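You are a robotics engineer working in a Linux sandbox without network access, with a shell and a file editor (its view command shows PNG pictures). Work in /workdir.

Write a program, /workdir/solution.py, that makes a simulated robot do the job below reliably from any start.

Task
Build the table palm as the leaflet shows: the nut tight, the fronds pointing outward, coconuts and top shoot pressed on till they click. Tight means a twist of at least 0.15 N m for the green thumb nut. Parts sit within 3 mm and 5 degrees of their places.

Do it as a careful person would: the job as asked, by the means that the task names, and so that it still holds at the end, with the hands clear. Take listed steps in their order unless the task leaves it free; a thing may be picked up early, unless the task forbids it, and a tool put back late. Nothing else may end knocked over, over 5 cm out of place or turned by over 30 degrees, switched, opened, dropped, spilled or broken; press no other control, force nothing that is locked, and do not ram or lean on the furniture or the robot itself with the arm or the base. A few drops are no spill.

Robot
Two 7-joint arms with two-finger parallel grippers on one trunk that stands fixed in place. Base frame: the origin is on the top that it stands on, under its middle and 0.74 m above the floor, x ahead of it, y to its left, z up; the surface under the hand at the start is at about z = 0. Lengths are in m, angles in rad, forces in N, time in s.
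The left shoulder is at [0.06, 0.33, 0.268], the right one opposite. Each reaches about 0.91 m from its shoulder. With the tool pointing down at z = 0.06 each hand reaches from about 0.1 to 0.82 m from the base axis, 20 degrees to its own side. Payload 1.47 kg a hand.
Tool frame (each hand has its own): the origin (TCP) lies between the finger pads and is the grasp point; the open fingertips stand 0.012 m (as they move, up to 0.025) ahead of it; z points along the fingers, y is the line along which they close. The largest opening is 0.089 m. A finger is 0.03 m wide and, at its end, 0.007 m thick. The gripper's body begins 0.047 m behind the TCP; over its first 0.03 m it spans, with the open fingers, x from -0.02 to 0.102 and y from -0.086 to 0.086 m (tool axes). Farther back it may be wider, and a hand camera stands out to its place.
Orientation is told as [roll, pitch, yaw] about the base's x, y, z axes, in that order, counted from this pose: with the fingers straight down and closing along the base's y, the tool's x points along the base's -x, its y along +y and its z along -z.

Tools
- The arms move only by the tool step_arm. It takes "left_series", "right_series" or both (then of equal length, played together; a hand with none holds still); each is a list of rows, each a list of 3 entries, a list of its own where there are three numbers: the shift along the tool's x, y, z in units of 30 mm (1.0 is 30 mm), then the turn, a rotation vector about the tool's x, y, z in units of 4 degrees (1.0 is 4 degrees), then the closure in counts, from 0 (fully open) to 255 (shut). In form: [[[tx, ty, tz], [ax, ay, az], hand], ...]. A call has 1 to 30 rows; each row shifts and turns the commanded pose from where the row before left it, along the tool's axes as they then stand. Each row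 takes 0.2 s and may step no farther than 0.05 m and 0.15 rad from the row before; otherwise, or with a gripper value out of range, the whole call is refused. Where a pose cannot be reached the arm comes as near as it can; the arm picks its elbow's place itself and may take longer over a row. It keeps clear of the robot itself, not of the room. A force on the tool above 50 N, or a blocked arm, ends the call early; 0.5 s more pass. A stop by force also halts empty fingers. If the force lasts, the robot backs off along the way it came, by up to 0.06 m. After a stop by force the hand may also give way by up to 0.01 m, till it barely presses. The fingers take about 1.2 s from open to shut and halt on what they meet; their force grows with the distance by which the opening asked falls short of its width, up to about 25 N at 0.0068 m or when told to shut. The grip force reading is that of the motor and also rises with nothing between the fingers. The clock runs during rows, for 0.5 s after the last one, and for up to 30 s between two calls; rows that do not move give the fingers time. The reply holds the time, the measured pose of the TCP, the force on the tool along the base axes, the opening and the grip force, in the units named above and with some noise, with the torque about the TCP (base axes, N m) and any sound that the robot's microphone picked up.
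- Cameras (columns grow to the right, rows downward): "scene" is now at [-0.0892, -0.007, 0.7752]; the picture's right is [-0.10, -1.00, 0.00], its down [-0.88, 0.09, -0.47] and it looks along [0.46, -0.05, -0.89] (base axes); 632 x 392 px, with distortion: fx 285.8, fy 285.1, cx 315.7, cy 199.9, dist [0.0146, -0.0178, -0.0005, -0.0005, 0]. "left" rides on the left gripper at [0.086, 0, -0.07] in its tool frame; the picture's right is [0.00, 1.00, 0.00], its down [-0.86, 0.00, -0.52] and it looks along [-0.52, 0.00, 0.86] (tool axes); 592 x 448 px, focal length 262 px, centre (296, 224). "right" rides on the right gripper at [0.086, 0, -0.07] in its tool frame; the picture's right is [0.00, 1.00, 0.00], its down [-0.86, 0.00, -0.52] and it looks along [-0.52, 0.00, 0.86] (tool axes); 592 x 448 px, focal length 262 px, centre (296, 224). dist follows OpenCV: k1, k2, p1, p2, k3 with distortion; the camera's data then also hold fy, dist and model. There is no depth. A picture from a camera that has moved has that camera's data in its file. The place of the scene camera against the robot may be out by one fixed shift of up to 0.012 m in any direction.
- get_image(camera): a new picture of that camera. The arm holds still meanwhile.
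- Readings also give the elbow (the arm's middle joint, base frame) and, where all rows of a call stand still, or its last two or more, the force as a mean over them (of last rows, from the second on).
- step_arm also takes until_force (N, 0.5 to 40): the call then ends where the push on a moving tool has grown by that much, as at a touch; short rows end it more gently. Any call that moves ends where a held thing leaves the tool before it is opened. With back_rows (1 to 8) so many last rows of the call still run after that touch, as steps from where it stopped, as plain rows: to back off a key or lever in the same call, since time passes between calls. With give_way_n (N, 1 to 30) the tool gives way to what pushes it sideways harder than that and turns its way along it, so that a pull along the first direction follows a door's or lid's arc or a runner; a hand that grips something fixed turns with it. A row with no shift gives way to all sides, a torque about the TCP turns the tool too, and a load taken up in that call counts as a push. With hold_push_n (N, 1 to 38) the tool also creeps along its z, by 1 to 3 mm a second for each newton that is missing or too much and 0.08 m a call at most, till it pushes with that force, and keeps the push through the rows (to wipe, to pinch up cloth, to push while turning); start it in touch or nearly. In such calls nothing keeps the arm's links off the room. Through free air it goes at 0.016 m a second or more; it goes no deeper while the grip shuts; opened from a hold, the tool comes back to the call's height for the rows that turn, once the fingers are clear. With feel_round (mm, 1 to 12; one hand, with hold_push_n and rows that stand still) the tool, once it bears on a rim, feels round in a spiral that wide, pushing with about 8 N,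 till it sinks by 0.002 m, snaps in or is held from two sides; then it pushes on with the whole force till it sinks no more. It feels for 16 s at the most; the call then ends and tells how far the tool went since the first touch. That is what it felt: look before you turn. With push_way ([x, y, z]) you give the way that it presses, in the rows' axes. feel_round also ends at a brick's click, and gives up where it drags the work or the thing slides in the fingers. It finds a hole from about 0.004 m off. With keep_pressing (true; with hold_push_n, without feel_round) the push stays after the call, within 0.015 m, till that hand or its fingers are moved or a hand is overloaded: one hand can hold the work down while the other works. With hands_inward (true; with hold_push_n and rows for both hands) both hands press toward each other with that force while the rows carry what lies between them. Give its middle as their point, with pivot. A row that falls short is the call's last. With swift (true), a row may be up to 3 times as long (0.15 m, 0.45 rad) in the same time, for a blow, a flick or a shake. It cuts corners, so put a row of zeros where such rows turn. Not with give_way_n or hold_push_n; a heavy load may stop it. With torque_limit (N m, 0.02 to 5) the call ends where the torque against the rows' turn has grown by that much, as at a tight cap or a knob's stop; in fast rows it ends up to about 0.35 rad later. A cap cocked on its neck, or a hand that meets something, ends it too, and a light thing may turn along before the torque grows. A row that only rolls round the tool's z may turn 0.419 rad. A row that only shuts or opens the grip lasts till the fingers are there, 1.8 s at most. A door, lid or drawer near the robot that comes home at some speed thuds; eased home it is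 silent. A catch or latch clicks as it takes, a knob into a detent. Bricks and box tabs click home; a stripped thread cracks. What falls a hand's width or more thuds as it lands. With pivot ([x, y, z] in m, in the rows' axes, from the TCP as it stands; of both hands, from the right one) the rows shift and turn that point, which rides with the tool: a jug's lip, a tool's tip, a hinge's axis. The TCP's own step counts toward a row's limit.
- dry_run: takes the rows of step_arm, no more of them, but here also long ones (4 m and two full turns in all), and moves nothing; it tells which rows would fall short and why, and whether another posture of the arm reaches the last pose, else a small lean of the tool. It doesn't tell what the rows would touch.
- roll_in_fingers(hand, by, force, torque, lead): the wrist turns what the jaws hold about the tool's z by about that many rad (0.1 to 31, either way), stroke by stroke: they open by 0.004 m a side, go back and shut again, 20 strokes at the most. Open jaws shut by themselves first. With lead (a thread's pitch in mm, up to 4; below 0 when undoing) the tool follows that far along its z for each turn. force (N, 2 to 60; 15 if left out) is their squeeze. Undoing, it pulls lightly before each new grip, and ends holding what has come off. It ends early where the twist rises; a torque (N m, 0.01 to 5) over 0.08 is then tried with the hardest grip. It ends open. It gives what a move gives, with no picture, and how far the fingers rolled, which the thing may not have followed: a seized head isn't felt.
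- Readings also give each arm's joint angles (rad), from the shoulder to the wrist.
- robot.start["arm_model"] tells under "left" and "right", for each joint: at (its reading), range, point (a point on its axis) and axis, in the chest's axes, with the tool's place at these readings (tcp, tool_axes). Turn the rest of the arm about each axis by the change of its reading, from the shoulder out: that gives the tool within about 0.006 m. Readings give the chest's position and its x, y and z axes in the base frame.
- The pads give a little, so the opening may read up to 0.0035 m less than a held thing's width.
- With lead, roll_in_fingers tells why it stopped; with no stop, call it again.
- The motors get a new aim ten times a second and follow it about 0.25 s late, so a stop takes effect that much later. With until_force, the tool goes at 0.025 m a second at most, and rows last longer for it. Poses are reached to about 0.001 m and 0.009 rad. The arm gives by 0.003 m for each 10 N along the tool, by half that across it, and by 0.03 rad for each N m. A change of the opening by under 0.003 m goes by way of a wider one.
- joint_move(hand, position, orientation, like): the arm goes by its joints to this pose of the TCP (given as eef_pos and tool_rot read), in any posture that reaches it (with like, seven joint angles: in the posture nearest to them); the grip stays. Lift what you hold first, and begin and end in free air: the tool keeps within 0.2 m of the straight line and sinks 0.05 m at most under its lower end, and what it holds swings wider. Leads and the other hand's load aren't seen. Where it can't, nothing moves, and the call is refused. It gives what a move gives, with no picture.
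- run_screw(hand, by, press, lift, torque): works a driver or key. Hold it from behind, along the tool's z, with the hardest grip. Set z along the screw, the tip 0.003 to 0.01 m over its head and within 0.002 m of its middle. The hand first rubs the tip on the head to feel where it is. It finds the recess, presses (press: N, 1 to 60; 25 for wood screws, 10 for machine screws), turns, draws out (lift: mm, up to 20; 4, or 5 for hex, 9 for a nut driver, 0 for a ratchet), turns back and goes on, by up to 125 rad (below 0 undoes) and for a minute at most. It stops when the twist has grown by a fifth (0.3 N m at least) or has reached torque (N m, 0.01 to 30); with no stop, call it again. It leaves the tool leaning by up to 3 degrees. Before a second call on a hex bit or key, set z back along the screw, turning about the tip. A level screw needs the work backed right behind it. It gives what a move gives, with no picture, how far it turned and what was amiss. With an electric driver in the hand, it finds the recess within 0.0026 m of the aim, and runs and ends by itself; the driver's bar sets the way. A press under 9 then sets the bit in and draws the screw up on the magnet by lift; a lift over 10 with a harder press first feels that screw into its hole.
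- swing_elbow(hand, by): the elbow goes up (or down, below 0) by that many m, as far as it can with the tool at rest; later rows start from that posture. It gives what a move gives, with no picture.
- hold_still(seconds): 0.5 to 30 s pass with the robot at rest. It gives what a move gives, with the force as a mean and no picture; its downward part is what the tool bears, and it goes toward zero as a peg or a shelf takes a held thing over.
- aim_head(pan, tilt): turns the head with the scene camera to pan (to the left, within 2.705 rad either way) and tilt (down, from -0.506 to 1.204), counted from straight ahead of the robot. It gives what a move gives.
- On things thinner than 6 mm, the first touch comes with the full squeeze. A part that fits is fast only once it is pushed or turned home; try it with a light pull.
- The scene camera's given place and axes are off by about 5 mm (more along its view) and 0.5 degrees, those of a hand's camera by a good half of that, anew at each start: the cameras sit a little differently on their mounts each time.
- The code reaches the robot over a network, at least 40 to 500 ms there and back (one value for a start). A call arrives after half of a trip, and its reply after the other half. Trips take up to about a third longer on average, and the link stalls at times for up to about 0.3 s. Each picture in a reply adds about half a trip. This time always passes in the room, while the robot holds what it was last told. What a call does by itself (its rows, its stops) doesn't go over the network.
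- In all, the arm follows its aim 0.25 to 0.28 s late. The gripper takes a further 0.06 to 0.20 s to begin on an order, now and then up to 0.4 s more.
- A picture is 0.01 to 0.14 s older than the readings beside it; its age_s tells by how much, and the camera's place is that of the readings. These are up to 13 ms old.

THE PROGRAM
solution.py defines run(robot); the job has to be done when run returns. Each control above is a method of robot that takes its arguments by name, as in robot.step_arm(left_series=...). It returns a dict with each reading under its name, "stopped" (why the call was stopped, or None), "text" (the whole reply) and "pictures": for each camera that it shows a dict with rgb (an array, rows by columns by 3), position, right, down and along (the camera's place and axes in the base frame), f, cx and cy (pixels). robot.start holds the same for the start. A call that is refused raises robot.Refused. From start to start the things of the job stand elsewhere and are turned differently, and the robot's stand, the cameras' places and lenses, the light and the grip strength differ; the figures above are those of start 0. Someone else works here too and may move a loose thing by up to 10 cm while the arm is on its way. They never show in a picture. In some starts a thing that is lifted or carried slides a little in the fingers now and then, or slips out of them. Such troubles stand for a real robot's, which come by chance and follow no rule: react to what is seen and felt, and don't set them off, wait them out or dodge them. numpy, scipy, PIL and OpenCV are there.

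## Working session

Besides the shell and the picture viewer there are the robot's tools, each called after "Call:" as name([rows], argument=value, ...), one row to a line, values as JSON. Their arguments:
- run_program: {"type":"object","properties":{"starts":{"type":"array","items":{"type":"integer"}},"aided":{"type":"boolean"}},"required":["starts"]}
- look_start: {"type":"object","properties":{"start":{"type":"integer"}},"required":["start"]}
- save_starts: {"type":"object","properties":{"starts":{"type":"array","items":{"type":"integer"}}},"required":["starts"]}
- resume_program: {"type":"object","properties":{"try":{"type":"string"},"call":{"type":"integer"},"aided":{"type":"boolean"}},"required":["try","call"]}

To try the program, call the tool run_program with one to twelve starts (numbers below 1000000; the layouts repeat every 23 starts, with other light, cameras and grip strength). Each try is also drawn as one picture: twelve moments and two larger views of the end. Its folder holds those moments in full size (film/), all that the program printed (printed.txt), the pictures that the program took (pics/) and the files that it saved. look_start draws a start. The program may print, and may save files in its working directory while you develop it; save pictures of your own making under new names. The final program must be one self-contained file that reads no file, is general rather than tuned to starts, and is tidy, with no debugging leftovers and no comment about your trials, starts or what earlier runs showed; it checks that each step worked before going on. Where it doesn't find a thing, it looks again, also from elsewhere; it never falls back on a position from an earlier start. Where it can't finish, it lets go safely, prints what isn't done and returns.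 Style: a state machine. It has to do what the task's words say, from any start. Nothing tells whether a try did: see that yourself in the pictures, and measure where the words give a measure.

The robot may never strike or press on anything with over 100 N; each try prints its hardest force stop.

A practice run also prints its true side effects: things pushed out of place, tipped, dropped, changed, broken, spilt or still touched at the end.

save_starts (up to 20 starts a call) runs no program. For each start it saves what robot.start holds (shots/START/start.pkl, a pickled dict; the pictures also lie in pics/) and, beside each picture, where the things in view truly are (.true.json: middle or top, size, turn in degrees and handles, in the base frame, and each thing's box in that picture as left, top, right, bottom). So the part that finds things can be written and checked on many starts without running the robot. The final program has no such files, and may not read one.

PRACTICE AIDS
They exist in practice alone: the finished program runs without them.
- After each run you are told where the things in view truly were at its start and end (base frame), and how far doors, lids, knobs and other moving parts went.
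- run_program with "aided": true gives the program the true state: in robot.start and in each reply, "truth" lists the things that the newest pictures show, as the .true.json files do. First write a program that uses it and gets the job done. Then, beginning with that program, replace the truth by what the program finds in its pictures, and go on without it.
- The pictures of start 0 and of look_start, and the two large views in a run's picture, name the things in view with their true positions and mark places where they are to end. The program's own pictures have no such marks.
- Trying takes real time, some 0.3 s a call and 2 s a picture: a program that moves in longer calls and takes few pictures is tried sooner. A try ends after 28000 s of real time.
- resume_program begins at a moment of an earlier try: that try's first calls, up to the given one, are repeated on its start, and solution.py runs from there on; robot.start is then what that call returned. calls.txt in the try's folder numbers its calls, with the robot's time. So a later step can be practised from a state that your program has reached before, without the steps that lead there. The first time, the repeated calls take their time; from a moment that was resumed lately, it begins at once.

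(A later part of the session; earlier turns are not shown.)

Call:
run_program(starts=[23,25,26,31])

```text
start 23: the program ran to its end; ended at 42 s after 24 calls; force stops 0; side effects: none; picture: runs/008_start23/film.png
truly, at the start (base frame, m): large trunk ring middle [0.396, -0.153, 0.008], turned -84.0 degrees; large trunk ring middle [0.305, -0.171, 0.008], turned -85.0 degrees; medium trunk ring middle [0.375, -0.461, 0.008], turned 152.0 degrees; medium trunk ring middle [0.432, -0.02, 0.008], turned -125.0 degrees; small trunk ring middle [0.217, 0.089, 0.008], turned -163.0 degrees; small trunk ring middle [0.332, -0.263, 0.008], turned -101.0 degrees; coconut collar middle [0.621, -0.314, 0.015], turned 69.0 degrees; palm crown middle [0.195, -0.416, 0.013], turned 34.0 degrees; palm frond middle [0.112, 0.132, 0.022], turned -1.0 degrees; palm frond middle [0.213, 0.299, 0.016], turned -142.0 degrees; palm frond middle [0.136, -0.002, 0.016], turned 93.0 degrees; palm frond middle [0.309, 0.207, 0.029], turned 85.0 degrees; palm frond middle [0.359, 0.203, 0.029], turned 85.0 degrees; palm frond middle [0.473, 0.296, 0.016], turned 8.0 degrees; small coconut middle [0.39, 0.084, 0.014], turned 152.0 degrees; small coconut middle [0.226, -0.232, 0.014], turned 74.0 degrees
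truly, at the end (base frame, m): large trunk ring middle [0.396, -0.153, 0.008], turned -84.0 degrees; large trunk ring middle [0.305, -0.171, 0.008], turned -85.0 degrees; medium trunk ring middle [0.375, -0.461, 0.008], turned 152.0 degrees; medium trunk ring middle [0.432, -0.02, 0.008], turned -125.0 degrees; small trunk ring middle [0.217, 0.089, 0.008], turned -163.0 degrees; small trunk ring middle [0.332, -0.263, 0.008], turned -101.0 degrees; coconut collar middle [0.621, -0.314, 0.015], turned 69.0 degrees; palm crown middle [0.195, -0.416, 0.013], turned 34.0 degrees; palm frond middle [0.112, 0.132, 0.022], turned -1.0 degrees; palm frond middle [0.213, 0.299, 0.016], turned -142.0 degrees; palm frond middle [0.136, -0.002, 0.016], turned 93.0 degrees; palm frond middle [0.309, 0.207, 0.029], turned 85.0 degrees; palm frond middle [0.359, 0.203, 0.029], turned 85.0 degrees; palm frond middle [0.473, 0.296, 0.016], turned 8.0 degrees; small coconut middle [0.39, 0.084, 0.014], turned 152.0 degrees; small coconut middle [0.226, -0.232, 0.014], turned 74.0 degrees
1.6 [1.061, -0.274, -0.379, 1.894, -0.099, 1.504, -2.438] [1.457, -0.454, -0.874, 1.885, -0.344, 1.56, -2.501]
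13.5 [0.611, -0.538, -0.002, 2.176, 0.0, 1.328, -0.002] [-0.003, -0.567, -0.696, 2.053, -0.41, 1.382, 0.36]
16.8 [0.145, -0.586, -0.349, 2.173, -0.23, 1.354, 0.213] [0.333, -0.59, -0.361, 2.176, -0.234, 1.353, 0.216]
20.1 [-0.393, -0.744, -0.651, 2.15, -0.497, 1.461, 0.473] [0.888, -0.524, 0.052, 2.169, 0.03, 1.325, -0.033]
23.0 [0.093, -0.241, -1.044, 1.946, -0.333, 0.805, 0.227] [0.737, -0.108, -0.035, 1.957, -0.009, 0.775, 0.007]
27.4 [0.473, -0.133, -0.611, 1.963, -0.129, 0.763, 0.087] [0.354, -0.115, -0.335, 1.955, -0.063, 0.775, 0.047]
31.9 [0.848, -0.115, -0.314, 1.967, -0.058, 0.761, 0.037] [-0.216, -0.609, -0.588, 2.281, -0.517, 0.902, 0.386]
35.6 [1.354, -0.747, 0.08, 2.309, 0.068, 1.407, -0.072] [-0.216, -0.609, -0.586, 2.281, -0.517, 0.902, 0.386]
41.6 [0.319, -0.386, -1.054, 1.621, -0.34, 1.71, 0.295] [-0.124, -0.237, -0.777, 1.656, -0.168, 1.649, 0.148]

start 25: the program ran to its end; ended at 41 s after 24 calls; force stops 0; side effects: none; picture: runs/008_start25/film.png
truly, at the start (base frame, m): large trunk ring middle [0.345, -0.147, 0.008], turned 111.0 degrees; large trunk ring middle [0.149, 0.196, 0.008], turned -60.0 degrees; medium trunk ring middle [0.172, -0.069, 0.008], turned -143.0 degrees; medium trunk ring middle [0.222, 0.241, 0.008], turned 72.0 degrees; small trunk ring middle [0.279, 0.199, 0.008], turned 98.0 degrees; small trunk ring middle [0.584, 0.328, 0.008], turned -155.0 degrees; coconut collar middle [0.322, 0.06, 0.015], turned -147.0 degrees; palm crown middle [0.03, 0.144, 0.013], turned -168.0 degrees; palm frond middle [0.429, 0.489, 0.016], turned -147.0 degrees; palm frond middle [0.505, 0.606, 0.016], turned 38.0 degrees; palm frond middle [0.645, 0.445, 0.029], turned 42.0 degrees; palm frond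 middle [0.679, 0.408, 0.029], turned 42.0 degrees; palm frond middle [0.803, 0.419, 0.016], turned 46.0 degrees; palm frond middle [0.896, 0.324, 0.016], turned -54.0 degrees; small coconut middle [0.554, 0.17, 0.014], turned 27.0 degrees; small coconut middle [0.623, 0.298, 0.014], turned -48.0 degrees
truly, at the end (base frame, m): large trunk ring middle [0.345, -0.147, 0.008], turned 111.0 degrees; large trunk ring middle [0.149, 0.196, 0.008], turned -60.0 degrees; medium trunk ring middle [0.172, -0.069, 0.008], turned -143.0 degrees; medium trunk ring middle [0.222, 0.241, 0.008], turned 72.0 degrees; small trunk ring middle [0.279, 0.199, 0.008], turned 98.0 degrees; small trunk ring middle [0.584, 0.328, 0.008], turned -155.0 degrees; coconut collar middle [0.322, 0.06, 0.015], turned -147.0 degrees; palm crown middle [0.03, 0.144, 0.013], turned -168.0 degrees; palm frond middle [0.429, 0.489, 0.016], turned -147.0 degrees; palm frond middle [0.505, 0.606, 0.016], turned 38.0 degrees; palm frond middle [0.645, 0.445, 0.029], turned 42.0 degrees; palm frond middle [0.679, 0.408, 0.029], turned 42.0 degrees; palm frond middle [0.803, 0.419, 0.016], turned 46.0 degrees; palm frond middle [0.896, 0.324, 0.016], turned -54.0 degrees; small coconut middle [0.554, 0.17, 0.014], turned 27.0 degrees; small coconut middle [0.623, 0.298, 0.014], turned -48.0 degrees
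1.6 [-0.819, -0.305, 0.529, 1.897, 0.152, 1.51, 2.822] [0.225, -0.271, 0.344, 1.901, 0.091, 1.494, -2.59]
13.4 [0.18, -0.576, 0.307, 2.176, 0.201, 1.346, -0.183] [-0.808, -0.41, -0.119, 2.082, -0.054, 1.29, 0.044]
16.6 [-0.293, -0.532, -0.04, 2.176, -0.026, 1.325, 0.023] [-0.445, -0.552, 0.195, 2.176, 0.12, 1.335, -0.112]
19.9 [-0.791, -0.607, -0.422, 2.169, -0.281, 1.37, 0.264] [0.115, -0.681, 0.572, 2.155, 0.407, 1.419, -0.377]
22.7 [-0.55, -0.122, -0.468, 1.955, -0.096, 0.777, 0.072] [-0.182, -0.169, 0.824, 1.955, 0.199, 0.782, -0.134]
27.0 [-0.122, -0.108, -0.049, 1.958, -0.014, 0.768, 0.01] [-0.469, -0.122, 0.445, 1.957, 0.087, 0.775, -0.058]
30.7 [0.222, -0.108, 0.288, 1.95, 0.042, 0.773, -0.026] [-1.002, -0.49, 0.031, 2.299, 0.033, 0.806, -0.028]
35.0 [0.813, -0.833, 0.391, 2.286, 0.353, 1.484, -0.379] [-1.002, -0.489, 0.033, 2.299, 0.033, 0.806, -0.026]
40.8 [-0.389, -0.182, -0.564, 1.646, -0.101, 1.651, 0.093] [-1.038, -0.159, -0.012, 1.662, 0.0, 1.634, 0.002]

start 26: the program ran to its end; ended at 44 s after 24 calls; force stops 0; side effects: none; picture: runs/008_start26/film.png
truly, at the start (base frame, m): large trunk ring middle [0.376, 0.172, 0.008], turned -172.0 degrees; large trunk ring middle [0.379, 0.31, 0.008], turned -18.0 degrees; medium trunk ring middle [0.43, 0.406, 0.008], turned -126.0 degrees; medium trunk ring middle [0.427, 0.479, 0.008], turned -95.0 degrees; small trunk ring middle [0.287, 0.19, 0.008], turned 180.0 degrees; small trunk ring middle [0.115, 0.189, 0.008], turned -11.0 degrees; coconut collar middle [0.134, 0.471, 0.015], turned -95.0 degrees; palm crown middle [0.251, 0.084, 0.013], turned 82.0 degrees; palm frond middle [0.086, 0.609, 0.016], turned 133.0 degrees; palm frond middle [0.152, 0.814, 0.016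], turned -61.0 degrees; palm frond middle [0.358, 0.619, 0.009], turned -170.0 degrees; palm frond middle [0.416, 0.581, 0.016], turned -179.0 degrees; palm frond middle [0.366, 0.837, 0.016], turned 57.0 degrees; palm frond middle [0.511, 0.766, 0.016], turned 53.0 degrees; small coconut middle [0.202, 0.539, 0.014], turned 88.0 degrees; small coconut middle [0.298, 0.294, 0.014], turned 108.0 degrees
truly, at the end (base frame, m): large trunk ring middle [0.376, 0.172, 0.008], turned -172.0 degrees; large trunk ring middle [0.379, 0.31, 0.008], turned -18.0 degrees; medium trunk ring middle [0.43, 0.406, 0.008], turned -126.0 degrees; medium trunk ring middle [0.427, 0.479, 0.008], turned -95.0 degrees; small trunk ring middle [0.287, 0.19, 0.008], turned 180.0 degrees; small trunk ring middle [0.115, 0.189, 0.008], turned -11.0 degrees; coconut collar middle [0.134, 0.471, 0.015], turned -95.0 degrees; palm crown middle [0.251, 0.084, 0.013], turned 82.0 degrees; palm frond middle [0.086, 0.609, 0.016], turned 133.0 degrees; palm frond middle [0.152, 0.814, 0.016], turned -61.0 degrees; palm frond middle [0.358, 0.619, 0.009], turned -170.0 degrees; palm frond middle [0.416, 0.581, 0.016], turned -179.0 degrees; palm frond middle [0.511, 0.766, 0.016], turned 53.0 degrees; small coconut middle [0.202, 0.539, 0.014], turned 88.0 degrees; small coconut middle [0.298, 0.294, 0.014], turned 108.0 degrees; small coconut middle [0.458, 0.531, 0.014], turned 109.0 degrees
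truly, parts that move: white treat box left front ear turns from 90 (shut) to 0 (open) degrees: -0 at the start, -0 to -0 on the way, -0 at the end; white treat box lid turns from 90 (shut) to 0 (open) degrees: 0 at the start, 0 to 0 on the way, 0 at the end; white treat box lid flap turns from 90 (shut) to 0 (open) degrees: 0 at the start, 0 to 0 on the way, 0 at the end; white treat box left lid wing turns from 90 (shut) to 0 (open) degrees: 0 at the start, 0 to 0 on the way, 0 at the end; white treat box back wall turns from 90 (shut) to 0 (open) degrees: -0 at the start, -0 to -0 on the way, -0 at the end; white treat box right lid wing turns from 90 (shut) to 0 (open) degrees: 0 at the start, 0 to 0 on the way, 0 at the end
1.6 [-1.487, -0.257, -0.051, 1.901, -0.014, 1.497, 1.606] [0.475, -0.262, 0.194, 1.901, 0.051, 1.496, -2.484]
13.6 [-0.152, -0.66, 0.518, 2.164, 0.367, 1.403, -0.346] [-0.597, -0.419, -0.284, 2.07, -0.133, 1.304, 0.117]
17.1 [-0.6, -0.545, 0.18, 2.169, 0.11, 1.34, -0.105] [-0.227, -0.539, 0.04, 2.176, 0.021, 1.33, -0.019]
20.6 [-1.114, -0.55, -0.206, 2.173, -0.126, 1.337, 0.115] [0.316, -0.621, 0.449, 2.171, 0.304, 1.375, -0.279]
23.6 [-0.899, -0.106, -0.14, 1.951, -0.031, 0.777, 0.023] [0.117, -0.129, 0.548, 1.951, 0.11, 0.782, -0.073]
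28.2 [-0.429, -0.11, 0.239, 1.953, 0.044, 0.773, -0.031] [-0.197, -0.113, 0.188, 1.96, 0.035, 0.77, -0.021]
32.9 [-0.155, -0.14, 0.637, 1.957, 0.134, 0.778, -0.094] [-0.745, -0.496, -0.178, 2.295, -0.14, 0.815, 0.105]
37.5 [0.569, -0.927, 0.504, 2.271, 0.489, 1.569, -0.524] [-0.745, -0.496, -0.178, 2.297, -0.14, 0.813, 0.105]
43.5 [-0.651, -0.159, -0.349, 1.648, -0.056, 1.646, 0.049] [-0.754, -0.159, -0.262, 1.655, -0.037, 1.641, 0.033]

start 31: the program ran to its end; ended at 44 s after 23 calls; force stops 0; side effects: none; picture: runs/008_start31/film.png
truly, at the start (base frame, m): large trunk ring middle [0.489, -0.391, 0.008], turned 138.0 degrees; large trunk ring middle [0.137, -0.073, 0.008], turned -104.0 degrees; medium trunk ring middle [0.293, -0.179, 0.008], turned 91.0 degrees; medium trunk ring middle [0.205, -0.279, 0.008], turned -140.0 degrees; small trunk ring middle [0.406, -0.471, 0.008], turned -67.0 degrees; small trunk ring middle [0.114, -0.161, 0.008], turned -39.0 degrees; coconut collar middle [0.309, -0.416, 0.015], turned -100.0 degrees; palm frond middle [0.164, 0.192, 0.029], turned 87.0 degrees; palm frond middle [0.016, 0.121, 0.016], turned 5.0 degrees; palm frond middle [0.271, 0.185, 0.024], turned -80.0 degrees; palm frond middle [-0.023, 0.193, 0.016], turned 9.0 degrees; palm frond middle [0.205, 0.03, 0.016], turned -169.0 degrees; palm frond middle [0.413, 0.18, 0.029], turned 87.0 degrees; small coconut middle [0.352, -0.264, 0.014], turned 170.0 degrees; small coconut middle [0.37, 0.068, 0.014], turned -60.0 degrees; small coconut middle [0.017, -0.171, 0.014], turned 124.0 degrees
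truly, at the end (base frame, m): large trunk ring middle [0.489, -0.391, 0.008], turned 138.0 degrees; large trunk ring middle [0.137, -0.073, 0.008], turned -104.0 degrees; medium trunk ring middle [0.293, -0.179, 0.008], turned 91.0 degrees; medium trunk ring middle [0.205, -0.279, 0.008], turned -140.0 degrees; small trunk ring middle [0.406, -0.471, 0.008], turned -67.0 degrees; small trunk ring middle [0.114, -0.161, 0.008], turned -39.0 degrees; coconut collar middle [0.309, -0.416, 0.015], turned -100.0 degrees; palm crown middle [0.095, -0.446, 0.013], turned -3.0 degrees; palm frond middle [0.164, 0.192, 0.029], turned 87.0 degrees; palm frond middle [0.016, 0.121, 0.016], turned 5.0 degrees; palm frond middle [0.271, 0.185, 0.024], turned -80.0 degrees; palm frond middle [-0.023, 0.193, 0.016], turned 9.0 degrees; palm frond middle [0.205, 0.03, 0.016], turned -169.0 degrees; palm frond middle [0.413, 0.18, 0.029], turned 87.0 degrees; small coconut middle [0.352, -0.264, 0.014], turned 170.0 degrees; small coconut middle [0.37, 0.068, 0.014], turned -60.0 degrees
2.5 [0.579, -0.262, 0.173, 1.906, 0.045, 1.492, -2.398] [-1.258, -0.372, 0.735, 1.892, 0.246, 1.531, 2.573]
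8.8 [0.141, -0.579, 0.335, 2.175, 0.211, 1.349, -0.201] [-1.087, -0.401, 0.101, 2.073, 0.045, 1.297, -0.04]
13.0 [-0.298, -0.543, -0.035, 2.18, -0.023, 1.328, 0.026] [-0.703, -0.588, 0.375, 2.171, 0.241, 1.356, -0.225]
18.1 [-0.822, -0.595, -0.4, 2.162, -0.267, 1.372, 0.251] [-0.108, -0.778, 0.668, 2.133, 0.541, 1.504, -0.51]
22.6 [-0.585, -0.126, -0.435, 1.965, -0.091, 0.763, 0.063] [-0.592, -0.305, 1.148, 1.934, 0.438, 0.84, -0.295]
27.3 [-0.154, -0.103, -0.017, 1.951, -0.012, 0.771, 0.012] [-0.993, -0.183, 0.92, 1.953, 0.243, 0.787, -0.168]
32.0 [0.194, -0.112, 0.314, 1.955, 0.054, 0.773, -0.04] [-1.393, -0.51, 0.353, 2.278, 0.281, 0.838, -0.206]
36.9 [0.777, -0.843, 0.41, 2.286, 0.368, 1.494, -0.401] [-1.393, -0.51, 0.353, 2.278, 0.281, 0.84, -0.206]
43.5 [-0.41, -0.192, -0.548, 1.665, -0.103, 1.635, 0.094] [-1.461, -0.161, 0.36, 1.649, 0.061, 1.648, -0.056]
```

```bash
cd /workdir; for d in $(ls -d runs/* | tail -4); do echo $d; stat -c '%y' $d/L0.png $d/S.png; cut -c1-250 $d/printed.txt | head -12; done 
```

```text
runs/008_start23
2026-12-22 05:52:26.833239502 +0000
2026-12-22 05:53:04.113241074 +0000
1.6 [1.061, -0.274, -0.379, 1.894, -0.099, 1.504, -2.438] [1.457, -0.454, -0.874, 1.885, -0.344, 1.56, -2.501]
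13.5 [0.611, -0.538, -0.002, 2.176, 0.0, 1.328, -0.002] [-0.003, -0.567, -0.696, 2.053, -0.41, 1.382, 0.36]
16.8 [0.145, -0.586, -0.349, 2.173, -0.23, 1.354, 0.213] [0.333, -0.59, -0.361, 2.176, -0.234, 1.353, 0.216]
20.1 [-0.393, -0.744, -0.651, 2.15, -0.497, 1.461, 0.473] [0.888, -0.524, 0.052, 2.169, 0.03, 1.325, -0.033]
23.0 [0.093, -0.241, -1.044, 1.946, -0.333, 0.805, 0.227] [0.737, -0.108, -0.035, 1.957, -0.009, 0.775, 0.007]
27.4 [0.473, -0.133, -0.611, 1.963, -0.129, 0.763, 0.087] [0.354, -0.115, -0.335, 1.955, -0.063, 0.775, 0.047]
31.9 [0.848, -0.115, -0.314, 1.967, -0.058, 0.761, 0.037] [-0.216, -0.609, -0.588, 2.281, -0.517, 0.902, 0.386]
35.6 [1.354, -0.747, 0.08, 2.309, 0.068, 1.407, -0.072] [-0.216, -0.609, -0.586, 2.281, -0.517, 0.902, 0.386]
41.6 [0.319, -0.386, -1.054, 1.621, -0.34, 1.71, 0.295] [-0.124, -0.237, -0.777, 1.656, -0.168, 1.649, 0.148]
runs/008_start25
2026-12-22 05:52:27.549239532 +0000
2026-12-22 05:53:05.373241127 +0000
1.6 [-0.819, -0.305, 0.529, 1.897, 0.152, 1.51, 2.822] [0.225, -0.271, 0.344, 1.901, 0.091, 1.494, -2.59]
13.4 [0.18, -0.576, 0.307, 2.176, 0.201, 1.346, -0.183] [-0.808, -0.41, -0.119, 2.082, -0.054, 1.29, 0.044]
16.6 [-0.293, -0.532, -0.04, 2.176, -0.026, 1.325, 0.023] [-0.445, -0.552, 0.195, 2.176, 0.12, 1.335, -0.112]
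19.9 [-0.791, -0.607, -0.422, 2.169, -0.281, 1.37, 0.264] [0.115, -0.681, 0.572, 2.155, 0.407, 1.419, -0.377]
22.7 [-0.55, -0.122, -0.468, 1.955, -0.096, 0.777, 0.072] [-0.182, -0.169, 0.824, 1.955, 0.199, 0.782, -0.134]
27.0 [-0.122, -0.108, -0.049, 1.958, -0.014, 0.768, 0.01] [-0.469, -0.122, 0.445, 1.957, 0.087, 0.775, -0.058]
30.7 [0.222, -0.108, 0.288, 1.95, 0.042, 0.773, -0.026] [-1.002, -0.49, 0.031, 2.299, 0.033, 0.806, -0.028]
35.0 [0.813, -0.833, 0.391, 2.286, 0.353, 1.484, -0.379] [-1.002, -0.489, 0.033, 2.299, 0.033, 0.806, -0.026]
40.8 [-0.389, -0.182, -0.564, 1.646, -0.101, 1.651, 0.093] [-1.038, -0.159, -0.012, 1.662, 0.0, 1.634, 0.002]
runs/008_start26
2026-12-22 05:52:30.069239638 +0000
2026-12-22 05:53:10.081241326 +0000
1.6 [-1.487, -0.257, -0.051, 1.901, -0.014, 1.497, 1.606] [0.475, -0.262, 0.194, 1.901, 0.051, 1.496, -2.484]
13.6 [-0.152, -0.66, 0.518, 2.164, 0.367, 1.403, -0.346] [-0.597, -0.419, -0.284, 2.07, -0.133, 1.304, 0.117]
17.1 [-0.6, -0.545, 0.18, 2.169, 0.11, 1.34, -0.105] [-0.227, -0.539, 0.04, 2.176, 0.021, 1.33, -0.019]
20.6 [-1.114, -0.55, -0.206, 2.173, -0.126, 1.337, 0.115] [0.316, -0.621, 0.449, 2.171, 0.304, 1.375, -0.279]
23.6 [-0.899, -0.106, -0.14, 1.951, -0.031, 0.777, 0.023] [0.117, -0.129, 0.548, 1.951, 0.11, 0.782, -0.073]
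28.2 [-0.429, -0.11, 0.239, 1.953, 0.044, 0.773, -0.031] [-0.197, -0.113, 0.188, 1.96, 0.035, 0.77, -0.021]
32.9 [-0.155, -0.14, 0.637, 1.957, 0.134, 0.778, -0.094] [-0.745, -0.496, -0.178, 2.295, -0.14, 0.815, 0.105]
37.5 [0.569, -0.927, 0.504, 2.271, 0.489, 1.569, -0.524] [-0.745, -0.496, -0.178, 2.297, -0.14, 0.813, 0.105]
43.5 [-0.651, -0.159, -0.349, 1.648, -0.056, 1.646, 0.049] [-0.754, -0.159, -0.262, 1.655, -0.037, 1.641, 0.033]
runs/008_start31
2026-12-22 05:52:20.857239250 +0000
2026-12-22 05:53:01.969240984 +0000
2.5 [0.579, -0.262, 0.173, 1.906, 0.045, 1.492, -2.398] [-1.258, -0.372, 0.735, 1.892, 0.246, 1.531, 2.573]
8.8 [0.141, -0.579, 0.335, 2.175, 0.211, 1.349, -0.201] [-1.087, -0.401, 0.101, 2.073, 0.045, 1.297, -0.04]
13.0 [-0.298, -0.543, -0.035, 2.18, -0.023, 1.328, 0.026] [-0.703, -0.588, 0.375, 2.171, 0.241, 1.356, -0.225]
18.1 [-0.822, -0.595, -0.4, 2.162, -0.267, 1.372, 0.251] [-0.108, -0.778, 0.668, 2.133, 0.541, 1.504, -0.51]
22.6 [-0.585, -0.126, -0.435, 1.965, -0.091, 0.763, 0.063] [-0.592, -0.305, 1.148, 1.934, 0.438, 0.84, -0.295]
27.3 [-0.154, -0.103, -0.017, 1.951, -0.012, 0.771, 0.012] [-0.993, -0.183, 0.92, 1.953, 0.243, 0.787, -0.168]
32.0 [0.194, -0.112, 0.314, 1.955, 0.054, 0.773, -0.04] [-1.393, -0.51, 0.353, 2.278, 0.281, 0.838, -0.206]
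36.9 [0.777, -0.843, 0.41, 2.286, 0.368, 1.494, -0.401] [-1.393, -0.51, 0.353, 2.278, 0.281, 0.84, -0.206]
43.5 [-0.41, -0.192, -0.548, 1.665, -0.103, 1.635, 0.094] [-1.461, -0.161, 0.36, 1.649, 0.061, 1.648, -0.056]
```

```bash
cd /workdir && ls . dev runs runs/008_start25 && cat dev/base.py && cat dev/cv0.py
```

```text
.:
dev
pics
runs
shots
solution.py
start0
up.py
v

dev:
base.py
corr.txt
corr0r.npy
cv0.py
e1.py
e2.py
e3.py
e4.py
e5.py
edge0.py
exp.py
mk.sh
t1.py
t2.py
t3.py
t4.py
t5.py

runs:
002_start1
004_start0
005_start0
006_start0
007_start0
008_start23
008_start25
008_start26
008_start31

runs/008_start25:
L0.pkl
L0.png
L1.pkl
L1.png
L2.pkl
L2.png
L3.pkl
L3.png
L4.pkl
L4.png
L5.pkl
L5.png
L6.pkl
L6.png
R0.pkl
R0.png
R1.pkl
R1.png
R2.pkl
R2.png
R3.pkl
R3.png
R4.pkl
R4.png
R5.pkl
R5.png
S.pkl
S.png
calls.txt
film
film.png
log.pkl
pics
printed.txt
solution.py
import numpy as np, cv2, time, json, pickle, os
from scipy.spatial.transform import Rotation as Rot
np.set_printoptions(precision=4,suppress=True,linewidth=160)
R0=np.diag([-1.,1.,-1.])
def rpy2R(r): return Rot.from_euler('xyz',r).as_matrix()@R0
def R2rpy(R): return Rot.from_matrix(R@R0).as_euler('xyz')
def tool(yaw,tilt=0.,roll=0.): 
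    return Rot.from_euler('z',yaw).as_matrix()@Rot.from_euler('y',tilt).as_matrix()@Rot.from_euler('x',roll).as_matrix()@R0
D=np.radians
class X:
    def __init__(s,robot):
        s.r=robot; s.last=robot.start; s.grip={'left':0,'right':0}; s.n=0; s.cmd={h:s.pose(h) for h in s.grip}; s.v=True
    def pose(s,h): return np.array(s.last[h+'_eef_pos']),rpy2R(s.last[h+'_tool_rot'])
    def rows(s,h,p,R,step=0.04,ang=0.13,frm=None):
        p0,Ra=frm or s.cmd[h]; R=Ra if R is None else R; p=np.array(p,float)
        rv=Rot.from_matrix(Ra.T@R).as_rotvec()
        n=int(max(1,np.ceil(np.linalg.norm(p-p0)/step),np.ceil(np.linalg.norm(rv)/ang)))
        out=[];Rc=Ra
        for i in range(n):
            out.append([(Rc.T@(p-p0)/n/0.03).tolist(),(np.degrees(rv)/n/4).tolist(),s.grip[h]])
            Rc=Rc@Rot.from_rotvec(rv/n).as_matrix()
        return out
    def call(s,name,**k):
        r=getattr(s.r,name)(**k)
        if 'left_eef_pos' in r: s.last=r
        return r
    def move(s,h,p,R=None,step=0.04,ang=0.13,still=0,**k):
        R=s.cmd[h][1] if R is None else R
        rows=s.rows(h,p,R,step,ang)+[[[0,0,0],[0,0,0],s.grip[h]]]*still
        for i in range(0,len(rows),30):
            r=s.call('step_arm',**{h+'_series':rows[i:i+30]},**k)
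            if r['stopped']: break
        s.cmd[h]=(np.array(p,float),R)
        if s.v: s.show(h)
        if r['stopped'] or 'short' in r['text']: s.cmd[h]=s.pose(h)
        return r
    def show(s,h,tag=''):
        r=s.last; p,R=s.pose(h); c,Rc=s.cmd[h]
        print(tag,'t',r['time'],h[0],p,'err mm',((p-c)*1000).round(1),(Rot.from_matrix(R@Rc.T).as_rotvec()*1000).round(0),'F',r[h+'_ft_force'],'M',r[h+'_moment'],'gap',r[h+'_finger_gap'],r[h+'_gripper_force'],r['stopped'] or '', extra(r) or '')
    def hand(s,h,c):
        s.grip[h]=c; r=s.call('step_arm',**{h+'_series':[[[0,0,0],[0,0,0],c]]}); s.show(h,'hand %s'%c); return r
    def wait(s,h,t=0.5):
        r=s.call('hold_still',seconds=t); s.show(h,'wait'); return r
    def pic(s,c,name=None):
        r=s.call('get_image',camera=c); p=dict(r['pictures'][c]); s.n+=1
        p['truth']=r.get('truth'); p['read']={k:v for k,v in s.last.items() if k not in('pictures','truth')}
        name=name or 'p%03d'%s.n
        pickle.dump(p,open(name+'.pkl','wb')); cv2.imwrite(name+'.png',p['rgb'][:,:,::-1].copy())
        return p
    def view(s,h,target,R,dist,name,off=(0,0)):
        """camera looks at target from dist"""
        al=np.array([-0.518,0,0.8555]); dn=np.array([-0.8555,0,-0.518]); rt=np.array([0,1.,0])
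        pt=np.array([0.086,0,-0.07])+dist*(al+off[0]*rt+off[1]*dn)
        p=np.array(target)-R@pt
        s.move(h,p,R,still=3); return s.pic(h,name)
def extra(r):
    return [l for l in r['text'].split('\n') if not l.startswith(('time','left_','right_','chest','head','left joints allow','right joints allow'))]
import numpy as np, cv2, pickle, glob
from scipy.spatial.transform import Rotation as Rot
from scipy.optimize import least_squares
np.set_printoptions(precision=4,suppress=True,linewidth=160)
R0=np.diag([-1.,1.,-1.])
def rpy2R(r): return Rot.from_euler('xyz',r).as_matrix()@R0
def load(f): return pickle.load(open(f,'rb'))
class Cam:
    def __init__(s,p,corr=np.zeros(6)):
        A=np.array([p['right'],p['down'],p['along']]).T
        u,_,vt=np.linalg.svd(A); A=u@vt
        s.A=A@Rot.from_rotvec(corr[3:]).as_matrix(); s.o=np.array(p['position'])+A@corr[:3]
        s.f=p['f']*(1+(corr[6] if len(corr)>6 else 0)) if False else p['f']; s.c=np.array([p['cx'],p['cy']]); s.rgb=p['rgb']
    def proj(s,P):
        q=(np.asarray(P)-s.o)@s.A; return q[...,:2]/q[...,2:]*s.f+s.c-0.5
    def ray(s,uv):
        uv=(np.asarray(uv,float)+0.5-s.c)/s.f
        return np.concatenate([uv,np.ones(uv.shape[:-1]+(1,))],-1)@s.A.T
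    def plane(s,uv,z):
        d=s.ray(uv); return s.o+d*((z-s.o[2])/d[...,2:])
    def ortho(s,o,a,b,na,nb,res):
        i,j=np.meshgrid((np.arange(na)-(na-1)/2)*res,(np.arange(nb)-(nb-1)/2)*res)
        uv=s.proj(np.array(o)+i[...,None]*np.array(a)+j[...,None]*np.array(b)).astype(np.float32)
        return cv2.remap(s.rgb,uv[...,0],uv[...,1],cv2.INTER_CUBIC)
def dots(rgb):
    b=rgb[...,2].astype(np.float32)
    g=cv2.GaussianBlur(b,(0,0),1.1)-cv2.GaussianBlur(b,(0,0),2.2)
    m=(g==cv2.dilate(g,np.ones((3,3))))&(g>6); m[:2]=m[-2:]=0; m[:,:2]=m[:,-2:]=0
    y,x=np.nonzero(m)
    dx=(g[y,x+1]-g[y,x-1])/2/(2*g[y,x]-g[y,x+1]-g[y,x-1]+1e-9); dy=(g[y+1,x]-g[y-1,x])/2/(2*g[y,x]-g[y+1,x]-g[y-1,x]+1e-9)
    return np.c_[x+dx,y+dy]
def grid(im,res,step=0.005,lab=0.01):
    im=np.ascontiguousarray(im[...,::-1]); h,w=im.shape[:2]; ov=im.copy()
    for k in range(-60,61):
        x=int(round((w-1)/2+k*step/res)); y=int(round((h-1)/2+k*step/res))
        col=(0,0,255) if k==0 else (255,255,255)
        cv2.line(ov,(x,0),(x,h),col,1); cv2.line(ov,(0,y),(w,y),col,1)
    im=cv2.addWeighted(im,.75,ov,.25,0)
    for k in range(-30,31):
        x=int(round((w-1)/2+k*lab/res)); y=int(round((h-1)/2+k*lab/res))
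        cv2.putText(im,str(round(k*lab*1000)),(x-8,12),0,.4,(0,255,255),1); cv2.putText(im,str(round(k*lab*1000)),(0,y+4),0,.4,(0,255,255),1)
    return im
def gain(im,g=0.7): return (255*(im/255.)**g).astype(np.uint8)
def side(c,o,n,res,m=None):
    """view on the vertical plane through o that faces the camera; rows go down"""
    d=np.array(o)-c.o; d[2]=0; d/=np.linalg.norm(d)
    return c.ortho(o,[d[1],-d[0],0],[0,0,-1],n,m or n,res)
```

```bash
cd /workdir && cat dev/edge0.py && cat dev/e5.py && cat dev/t1.py
```

```text
from cv0 import *
from scipy.spatial import ConvexHull
from scipy.ndimage import map_coordinates
def circle(r,z,n=48,c=(0,0)):
    a=np.arange(n)*2*np.pi/n; return np.c_[c[0]+r*np.cos(a),c[1]+r*np.sin(a),np.full(n,z)]
def lathe(*prof,n=48): return np.vstack([circle(r,z,n) for r,z in prof])
def box(x,y,z): return np.array([[a,b,c] for a in x for b in y for c in z],float)
def planes(v): 
    e=ConvexHull(v).equations; return e[np.unique(e.round(6),axis=0,return_index=True)[1]]
def hidden(P,o,eq,eps=2e-4):
    a=eq[:,:3]@o+eq[:,3]+eps; b=(P-o)@eq[:,:3].T
    with np.errstate(divide='ignore',invalid='ignore'): t=-a/b
    lo=np.where(b<0,t,-np.inf).max(1); hi=np.where(b>0,t,np.inf).min(1)
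    return (lo<hi)&(lo<1)&(hi>0)
def samples(cam,solids,marks):
    """solids, marks in world; returns (index triples) so that points can be rebuilt from vertex array"""
    V=np.vstack(solids+marks); uv=cam.proj(V); I=[];J=[];k=0
    for s in solids:
        h=cv2.convexHull(uv[k:k+len(s)].astype(np.float32),returnPoints=False).ravel()+k; I+=list(h); J+=list(np.roll(h,-1)); k+=len(s)
    for s in marks:
        h=np.arange(len(s))+k; I+=list(h); J+=list(np.roll(h,-1)); k+=len(s)
    I=np.array(I);J=np.array(J); L=np.linalg.norm(uv[I]-uv[J],axis=1); cs=np.cumsum(L); s=np.arange(.75,cs[-1],1.5)
    e=np.searchsorted(cs,s); t=1-(cs[e]-s)/L[e]; I=I[e];J=J[e]
    P=V[I]*(1-t[:,None])+V[J]*t[:,None]; ok=np.ones(len(P),bool)
    for s in solids: ok&=~hidden(P,cam.o,planes(s))
    u=cam.proj(P); ok&=(u>4).all(1)&(u<[588,444]).all(1)
    d=uv[J]-uv[I]; n=np.c_[d[:,1],-d[:,0]]/np.linalg.norm(d,axis=1)[:,None]
    return I[ok],J[ok],t[ok],u[ok],n[ok]
def search(cam,u,n,rng):
    s=np.arange(-rng-1,rng+1.01,.25); q=(u[:,None]+n[:,None]*s[None,:,None]).astype(np.float32)
    if not hasattr(cam,'fl'): cam.fl=cv2.GaussianBlur(cam.rgb.astype(np.float32),(0,0),.6)
    v=cv2.remap(cam.fl,q[...,0],q[...,1],cv2.INTER_CUBIC)
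    g=np.linalg.norm(v[:,4:]-v[:,:-4],axis=2); s=s[2:-2]
    pk=(g[:,1:-1]>=g[:,2:])&(g[:,1:-1]>=g[:,:-2]); w=g[:,1:-1]*pk*np.exp(-.5*(s[1:-1]/(rng*.6))**2)
    k=w.argmax(1)+1; r=np.arange(len(u)); a,b,c=g[r,k-1],g[r,k],g[r,k+1]
    off=s[k]+.25*np.clip((c-a)/2/(2*b-a-c+1e-6),-1,1)
    return off,b*(w.max(1)>0)
def fit(cams,model,x0,sc,rngs=(8,5,3,2,1.5,1.5),prior=None):
    x=np.array(x0,float); sc=np.array(sc,float)
    for rng in rngs:
        S=[]; so,ma=model(x)
        for c in cams:
            I,J,t,u,n=samples(c,so,ma); off,g=search(c,u,n,rng); S.append((c,I,J,t[:,None],u+n*off[:,None],n,np.clip(g/12,0,1)))
        def res(y):
            so,ma=model(y); V=np.vstack(so+ma)
            return np.concatenate([((c.proj(V[I]*(1-t)+V[J]*t)-u)*n).sum(1)*w for c,I,J,t,u,n,w in S]+[(y-x0)/sc*.1])
        r=least_squares(res,x,x_scale=sc,loss='cauchy',f_scale=rng/5,max_nfev=8); x=r.x
    return x,np.median(abs(r.fun))
def draw(cams,model,x,size=400):
    out=[];so,ma=model(x)
    for c in cams:
        I,J,t,u,n=samples(c,so,ma); ctr=(u.min(0)+u.max(0))/2; r=np.ptp(u,axis=0).max()/2*1.2+3; k=size/2/r
        M=np.array([[k,0,size/2-k*ctr[0]],[0,k,size/2-k*ctr[1]]]); im=cv2.warpAffine(gain(c.rgb)[...,::-1].copy(),M,(size,size),flags=cv2.INTER_CUBIC)
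        for p in u@M[:,:2].T+M[:,2]: cv2.circle(im,(int(p[0]*16),int(p[1]*16)),12,(0,0,255),-1,cv2.LINE_AA,4)
        out.append(im)
    return out
def place(so,ma,x,y,z=0,yaw=0):
    R=Rot.from_euler('z',yaw).as_matrix(); f=lambda l:[v@R.T+[x,y,z] for v in l]; return f(so),f(ma)
SH={'left':np.array([.06,.33]),'right':np.array([.06,-.33])}
def cyl_rows(x,h,goal,n):
    """goal: r, az, z, rel yaw (camera outward = 0), tilt"""
    p,R=x.cmd[h]; d=p[:2]-SH[h]; r=np.hypot(*d); az=np.arctan2(d[1],d[0])
    cur=x.st.get(h)
    if cur is None:
        q7=x.last[h+'_joint angles'][6]; yaw=R2rpy(R)[2]; rel=(yaw-az)%(2*np.pi)-np.pi
        ex=q7*(1 if h=='left' else -1); rel+=2*np.pi*round((ex-rel)/2/np.pi)
        cur=np.array([r,az,p[2],rel,0])
    goal=np.array(goal,float); rows=[]; prev=x.cmd[h]
    if n is None: return cur
    for i in range(1,n+1):
        c=cur+(goal-cur)*i/n; P=np.r_[SH[h]+c[0]*np.array([np.cos(c[1]),np.sin(c[1])]),c[2]]; Q=tool(c[1]+np.pi+c[3],c[4])
        rows+=x.rows(h,P,Q,.049,.149,frm=prev); prev=(P,Q)
    x.cmd[h]=prev; x.st[h]=goal; return rows
def both(x,gl,gr,n):
    a=cyl_rows(x,'left',gl,n); b=cyl_rows(x,'right',gr,n); k=max(len(a),len(b))+1; z=[[0,0,0],[0,0,0],0]
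    a+=[z]*(k-len(a)); b+=[z]*(k-len(b))
    for i in range(0,k,30):
        q0=x.last; r=x.call('step_arm',left_series=a[i:i+30],right_series=b[i:i+30]); x.log.append((q0,a[i:i+30],b[i:i+30],r))
        if extra(r): print(extra(r))
    print(r['time'],r['left_joint angles'],r['right_joint angles'])
def run(robot):
    x=X(robot); x.st={}; x.log=[]
    c={h:cyl_rows(x,h,[0]*5,None) for h in SH}
    for h in c: c[h][2]=.37; c[h][0]=.4
    both(x,c['left'],c['right'],4)
    both(x,[.36,D(-35),.37,0,D(10)],[.40,D(-55),.37,0,D(10)],26)
    k=0
    for gl,gr,n in [(None,None,0),([.36,D(20),.37,0,D(10)],[.36,D(-10),.37,0,D(10)],10),([.36,D(80),.37,0,D(10)],[.36,D(55),.37,0,D(10)],10),
                  ([.56,D(60),.37,0,D(30)],[.56,D(40),.37,0,D(30)],8),([.56,D(10),.37,0,D(30)],[.56,D(0),.37,0,D(30)],12),([.56,D(-30),.37,0,D(30)],[.45,D(-55),.37,0,D(30)],12),
                  ([.30,D(-85),.37,0,D(10)],[.45,D(-55),.37,0,D(30)],12),([.42,D(60),.42,0,0],[.42,D(-60),.42,0,0],24)]:
        if gl: both(x,gl,gr,n)
        if k<7: x.pic('left','L%d'%k)
        if k<6: x.pic('right','R%d'%k)
        k+=1
    x.pic('scene','S')
    pickle.dump([[{k:v for k,v in e.items() if k!='pictures'} if isinstance(e,dict) else e for e in l] for l in x.log],open('log.pkl','wb'))
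from cv0 import *
d='../runs/005_start0/'
P=[load(d+'cal%d.pkl'%i) for i in range(7)]
for p in []:
    r=p['read']; R=rpy2R(r['right_tool_rot']); c=Cam(p)
    print(R.T@(c.o-r['right_eef_pos']),(R.T@c.A).T.ravel(),p['f'],p['age_s'])
rings=[([0.305,-0.171],.02),([0.332,-0.263],.0125),([0.396,-0.153],.02),([0.375,-0.461],.0165),([0.432,-0.02],.0165)]
obs=[]
for i,p in enumerate(P):
    c=Cam(p); uv=dots(p['rgb']); W=c.plane(uv,0.016)
    for k,(ctr,r) in enumerate(rings):
        m=np.linalg.norm(W[:,:2]-ctr,axis=1)<r+0.008
        if m.sum()<10: continue
        s=least_squares(lambda x:np.linalg.norm(W[m,:2]-x[:2],axis=1)-x[2],[*ctr,r],loss='cauchy',f_scale=.0004)
        ok=abs(s.fun)<.0007
        if 12>=ok.sum()>=10: obs.append((i,k,uv[m][ok]))
def res(x):
    out=[]
    cams=[Cam(p,x[:6]) for p in P]
    for i,k,uv in obs:
        cx,cy,r,ph=x[7+4*k:11+4*k]; W=cams[i].plane(uv,x[6])
        a=np.arctan2(W[:,1]-cy,W[:,0]-cx); a=np.round((a-ph)/(np.pi/6))*np.pi/6+ph
        out.append((cams[i].proj(np.c_[cx+r*np.cos(a),cy+r*np.sin(a),a*0+x[6]])-uv).ravel())
    return np.concatenate(out)
yaw=[-85,-101,-84,152,-125]
for off in (0,):
  x0=np.r_[np.zeros(6),0.016,np.ravel([[*c,r,np.radians(y+off)] for (c,r),y in zip(rings,yaw)])]
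  s=least_squares(res,x0,loss='soft_l1',f_scale=.3,x_scale=np.r_[[.001]*7,[.001,.001,.001,.05]*5])
  print(s.x[:7]*1000,'rms',s.fun.std()); print(s.x[7:].reshape(-1,4)*[1,1,1000,57.3])
n=0
for i,k,uv in obs:
    r=s.fun[n:n+2*len(uv)].reshape(-1,2); n+=2*len(uv); print(i,k,r.mean(0).round(2),r.std(0).round(2))
np.save('corr0r.npy',s.x[:6])
print()
def res2(y,zfix,ff):
    out=[]
    cams=[Cam(p,y[:6]) for p in P]
    for c in cams: c.f*=1+y[7]*ff
    z=y[6] if zfix is None else zfix
    for i,k,uv in obs:
        cx,cy,ph=y[8+3*k:11+3*k]; r=[.0215,.0135,.0215,.0175,.0175][k]; W=cams[i].plane(uv,z)
        a=np.arctan2(W[:,1]-cy,W[:,0]-cx); a=np.round((a-ph)/(np.pi/6))*np.pi/6+ph
        out.append((cams[i].proj(np.c_[cx+r*np.cos(a),cy+r*np.sin(a),a*0+z])-uv).ravel())
    return np.concatenate(out)
y0=np.r_[s.x[:7],0,s.x[7:].reshape(-1,4)[:,[0,1,3]].ravel()]
for zf,ff in ((None,0),(0.016,0),(None,1),(0.016,1)):
    t=least_squares(res2,y0,args=(zf,ff),loss='cauchy',f_scale=.3,x_scale=np.r_[[.001]*8,[.001,.001,.05]*5])
    print(t.x[:8]*1000,t.cost,np.median(abs(t.fun)),t.x[8:].reshape(-1,3)[:,:2].ravel())
    if zf and not ff: np.save('corr0r.npy',t.x[:6])
print()
def res3(y,zfix,ff,kk):
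    out=[]
    cams=[Cam(p,y[:6]) for p in P]
    for c in cams: c.f*=1+y[7]*ff
    z=y[6] if zfix is None else zfix
    for i,k,uv in obs:
        q=(uv-[295.5,223.5])/262; uv=uv+(q*(q**2).sum(1,keepdims=True))*262*y[-1]*kk
        cx,cy,ph=y[8+3*k:11+3*k]; r=[.0215,.0135,.0215,.0175,.0175][k]; W=cams[i].plane(uv,z)
        a=np.arctan2(W[:,1]-cy,W[:,0]-cx); a=np.round((a-ph)/(np.pi/6))*np.pi/6+ph
        out.append((cams[i].proj(np.c_[cx+r*np.cos(a),cy+r*np.sin(a),a*0+z])-uv).ravel())
    return np.concatenate(out)
y0=np.r_[y0,0]
for zf,ff in ((None,0),(0.016,0),(None,1),(0.016,1)):
    t=least_squares(res3,y0,args=(zf,ff,1),loss='cauchy',f_scale=.3,x_scale=np.r_[[.001]*8,[.001,.001,.05]*5,.001])
    print(t.x[:8]*1000,t.x[-1],t.cost,np.median(abs(t.fun)),t.x[8:-1].reshape(-1,3)[:,:2].ravel())
for i,k,uv in obs: print(i,k,uv.mean(0).round(),end='; ')
```

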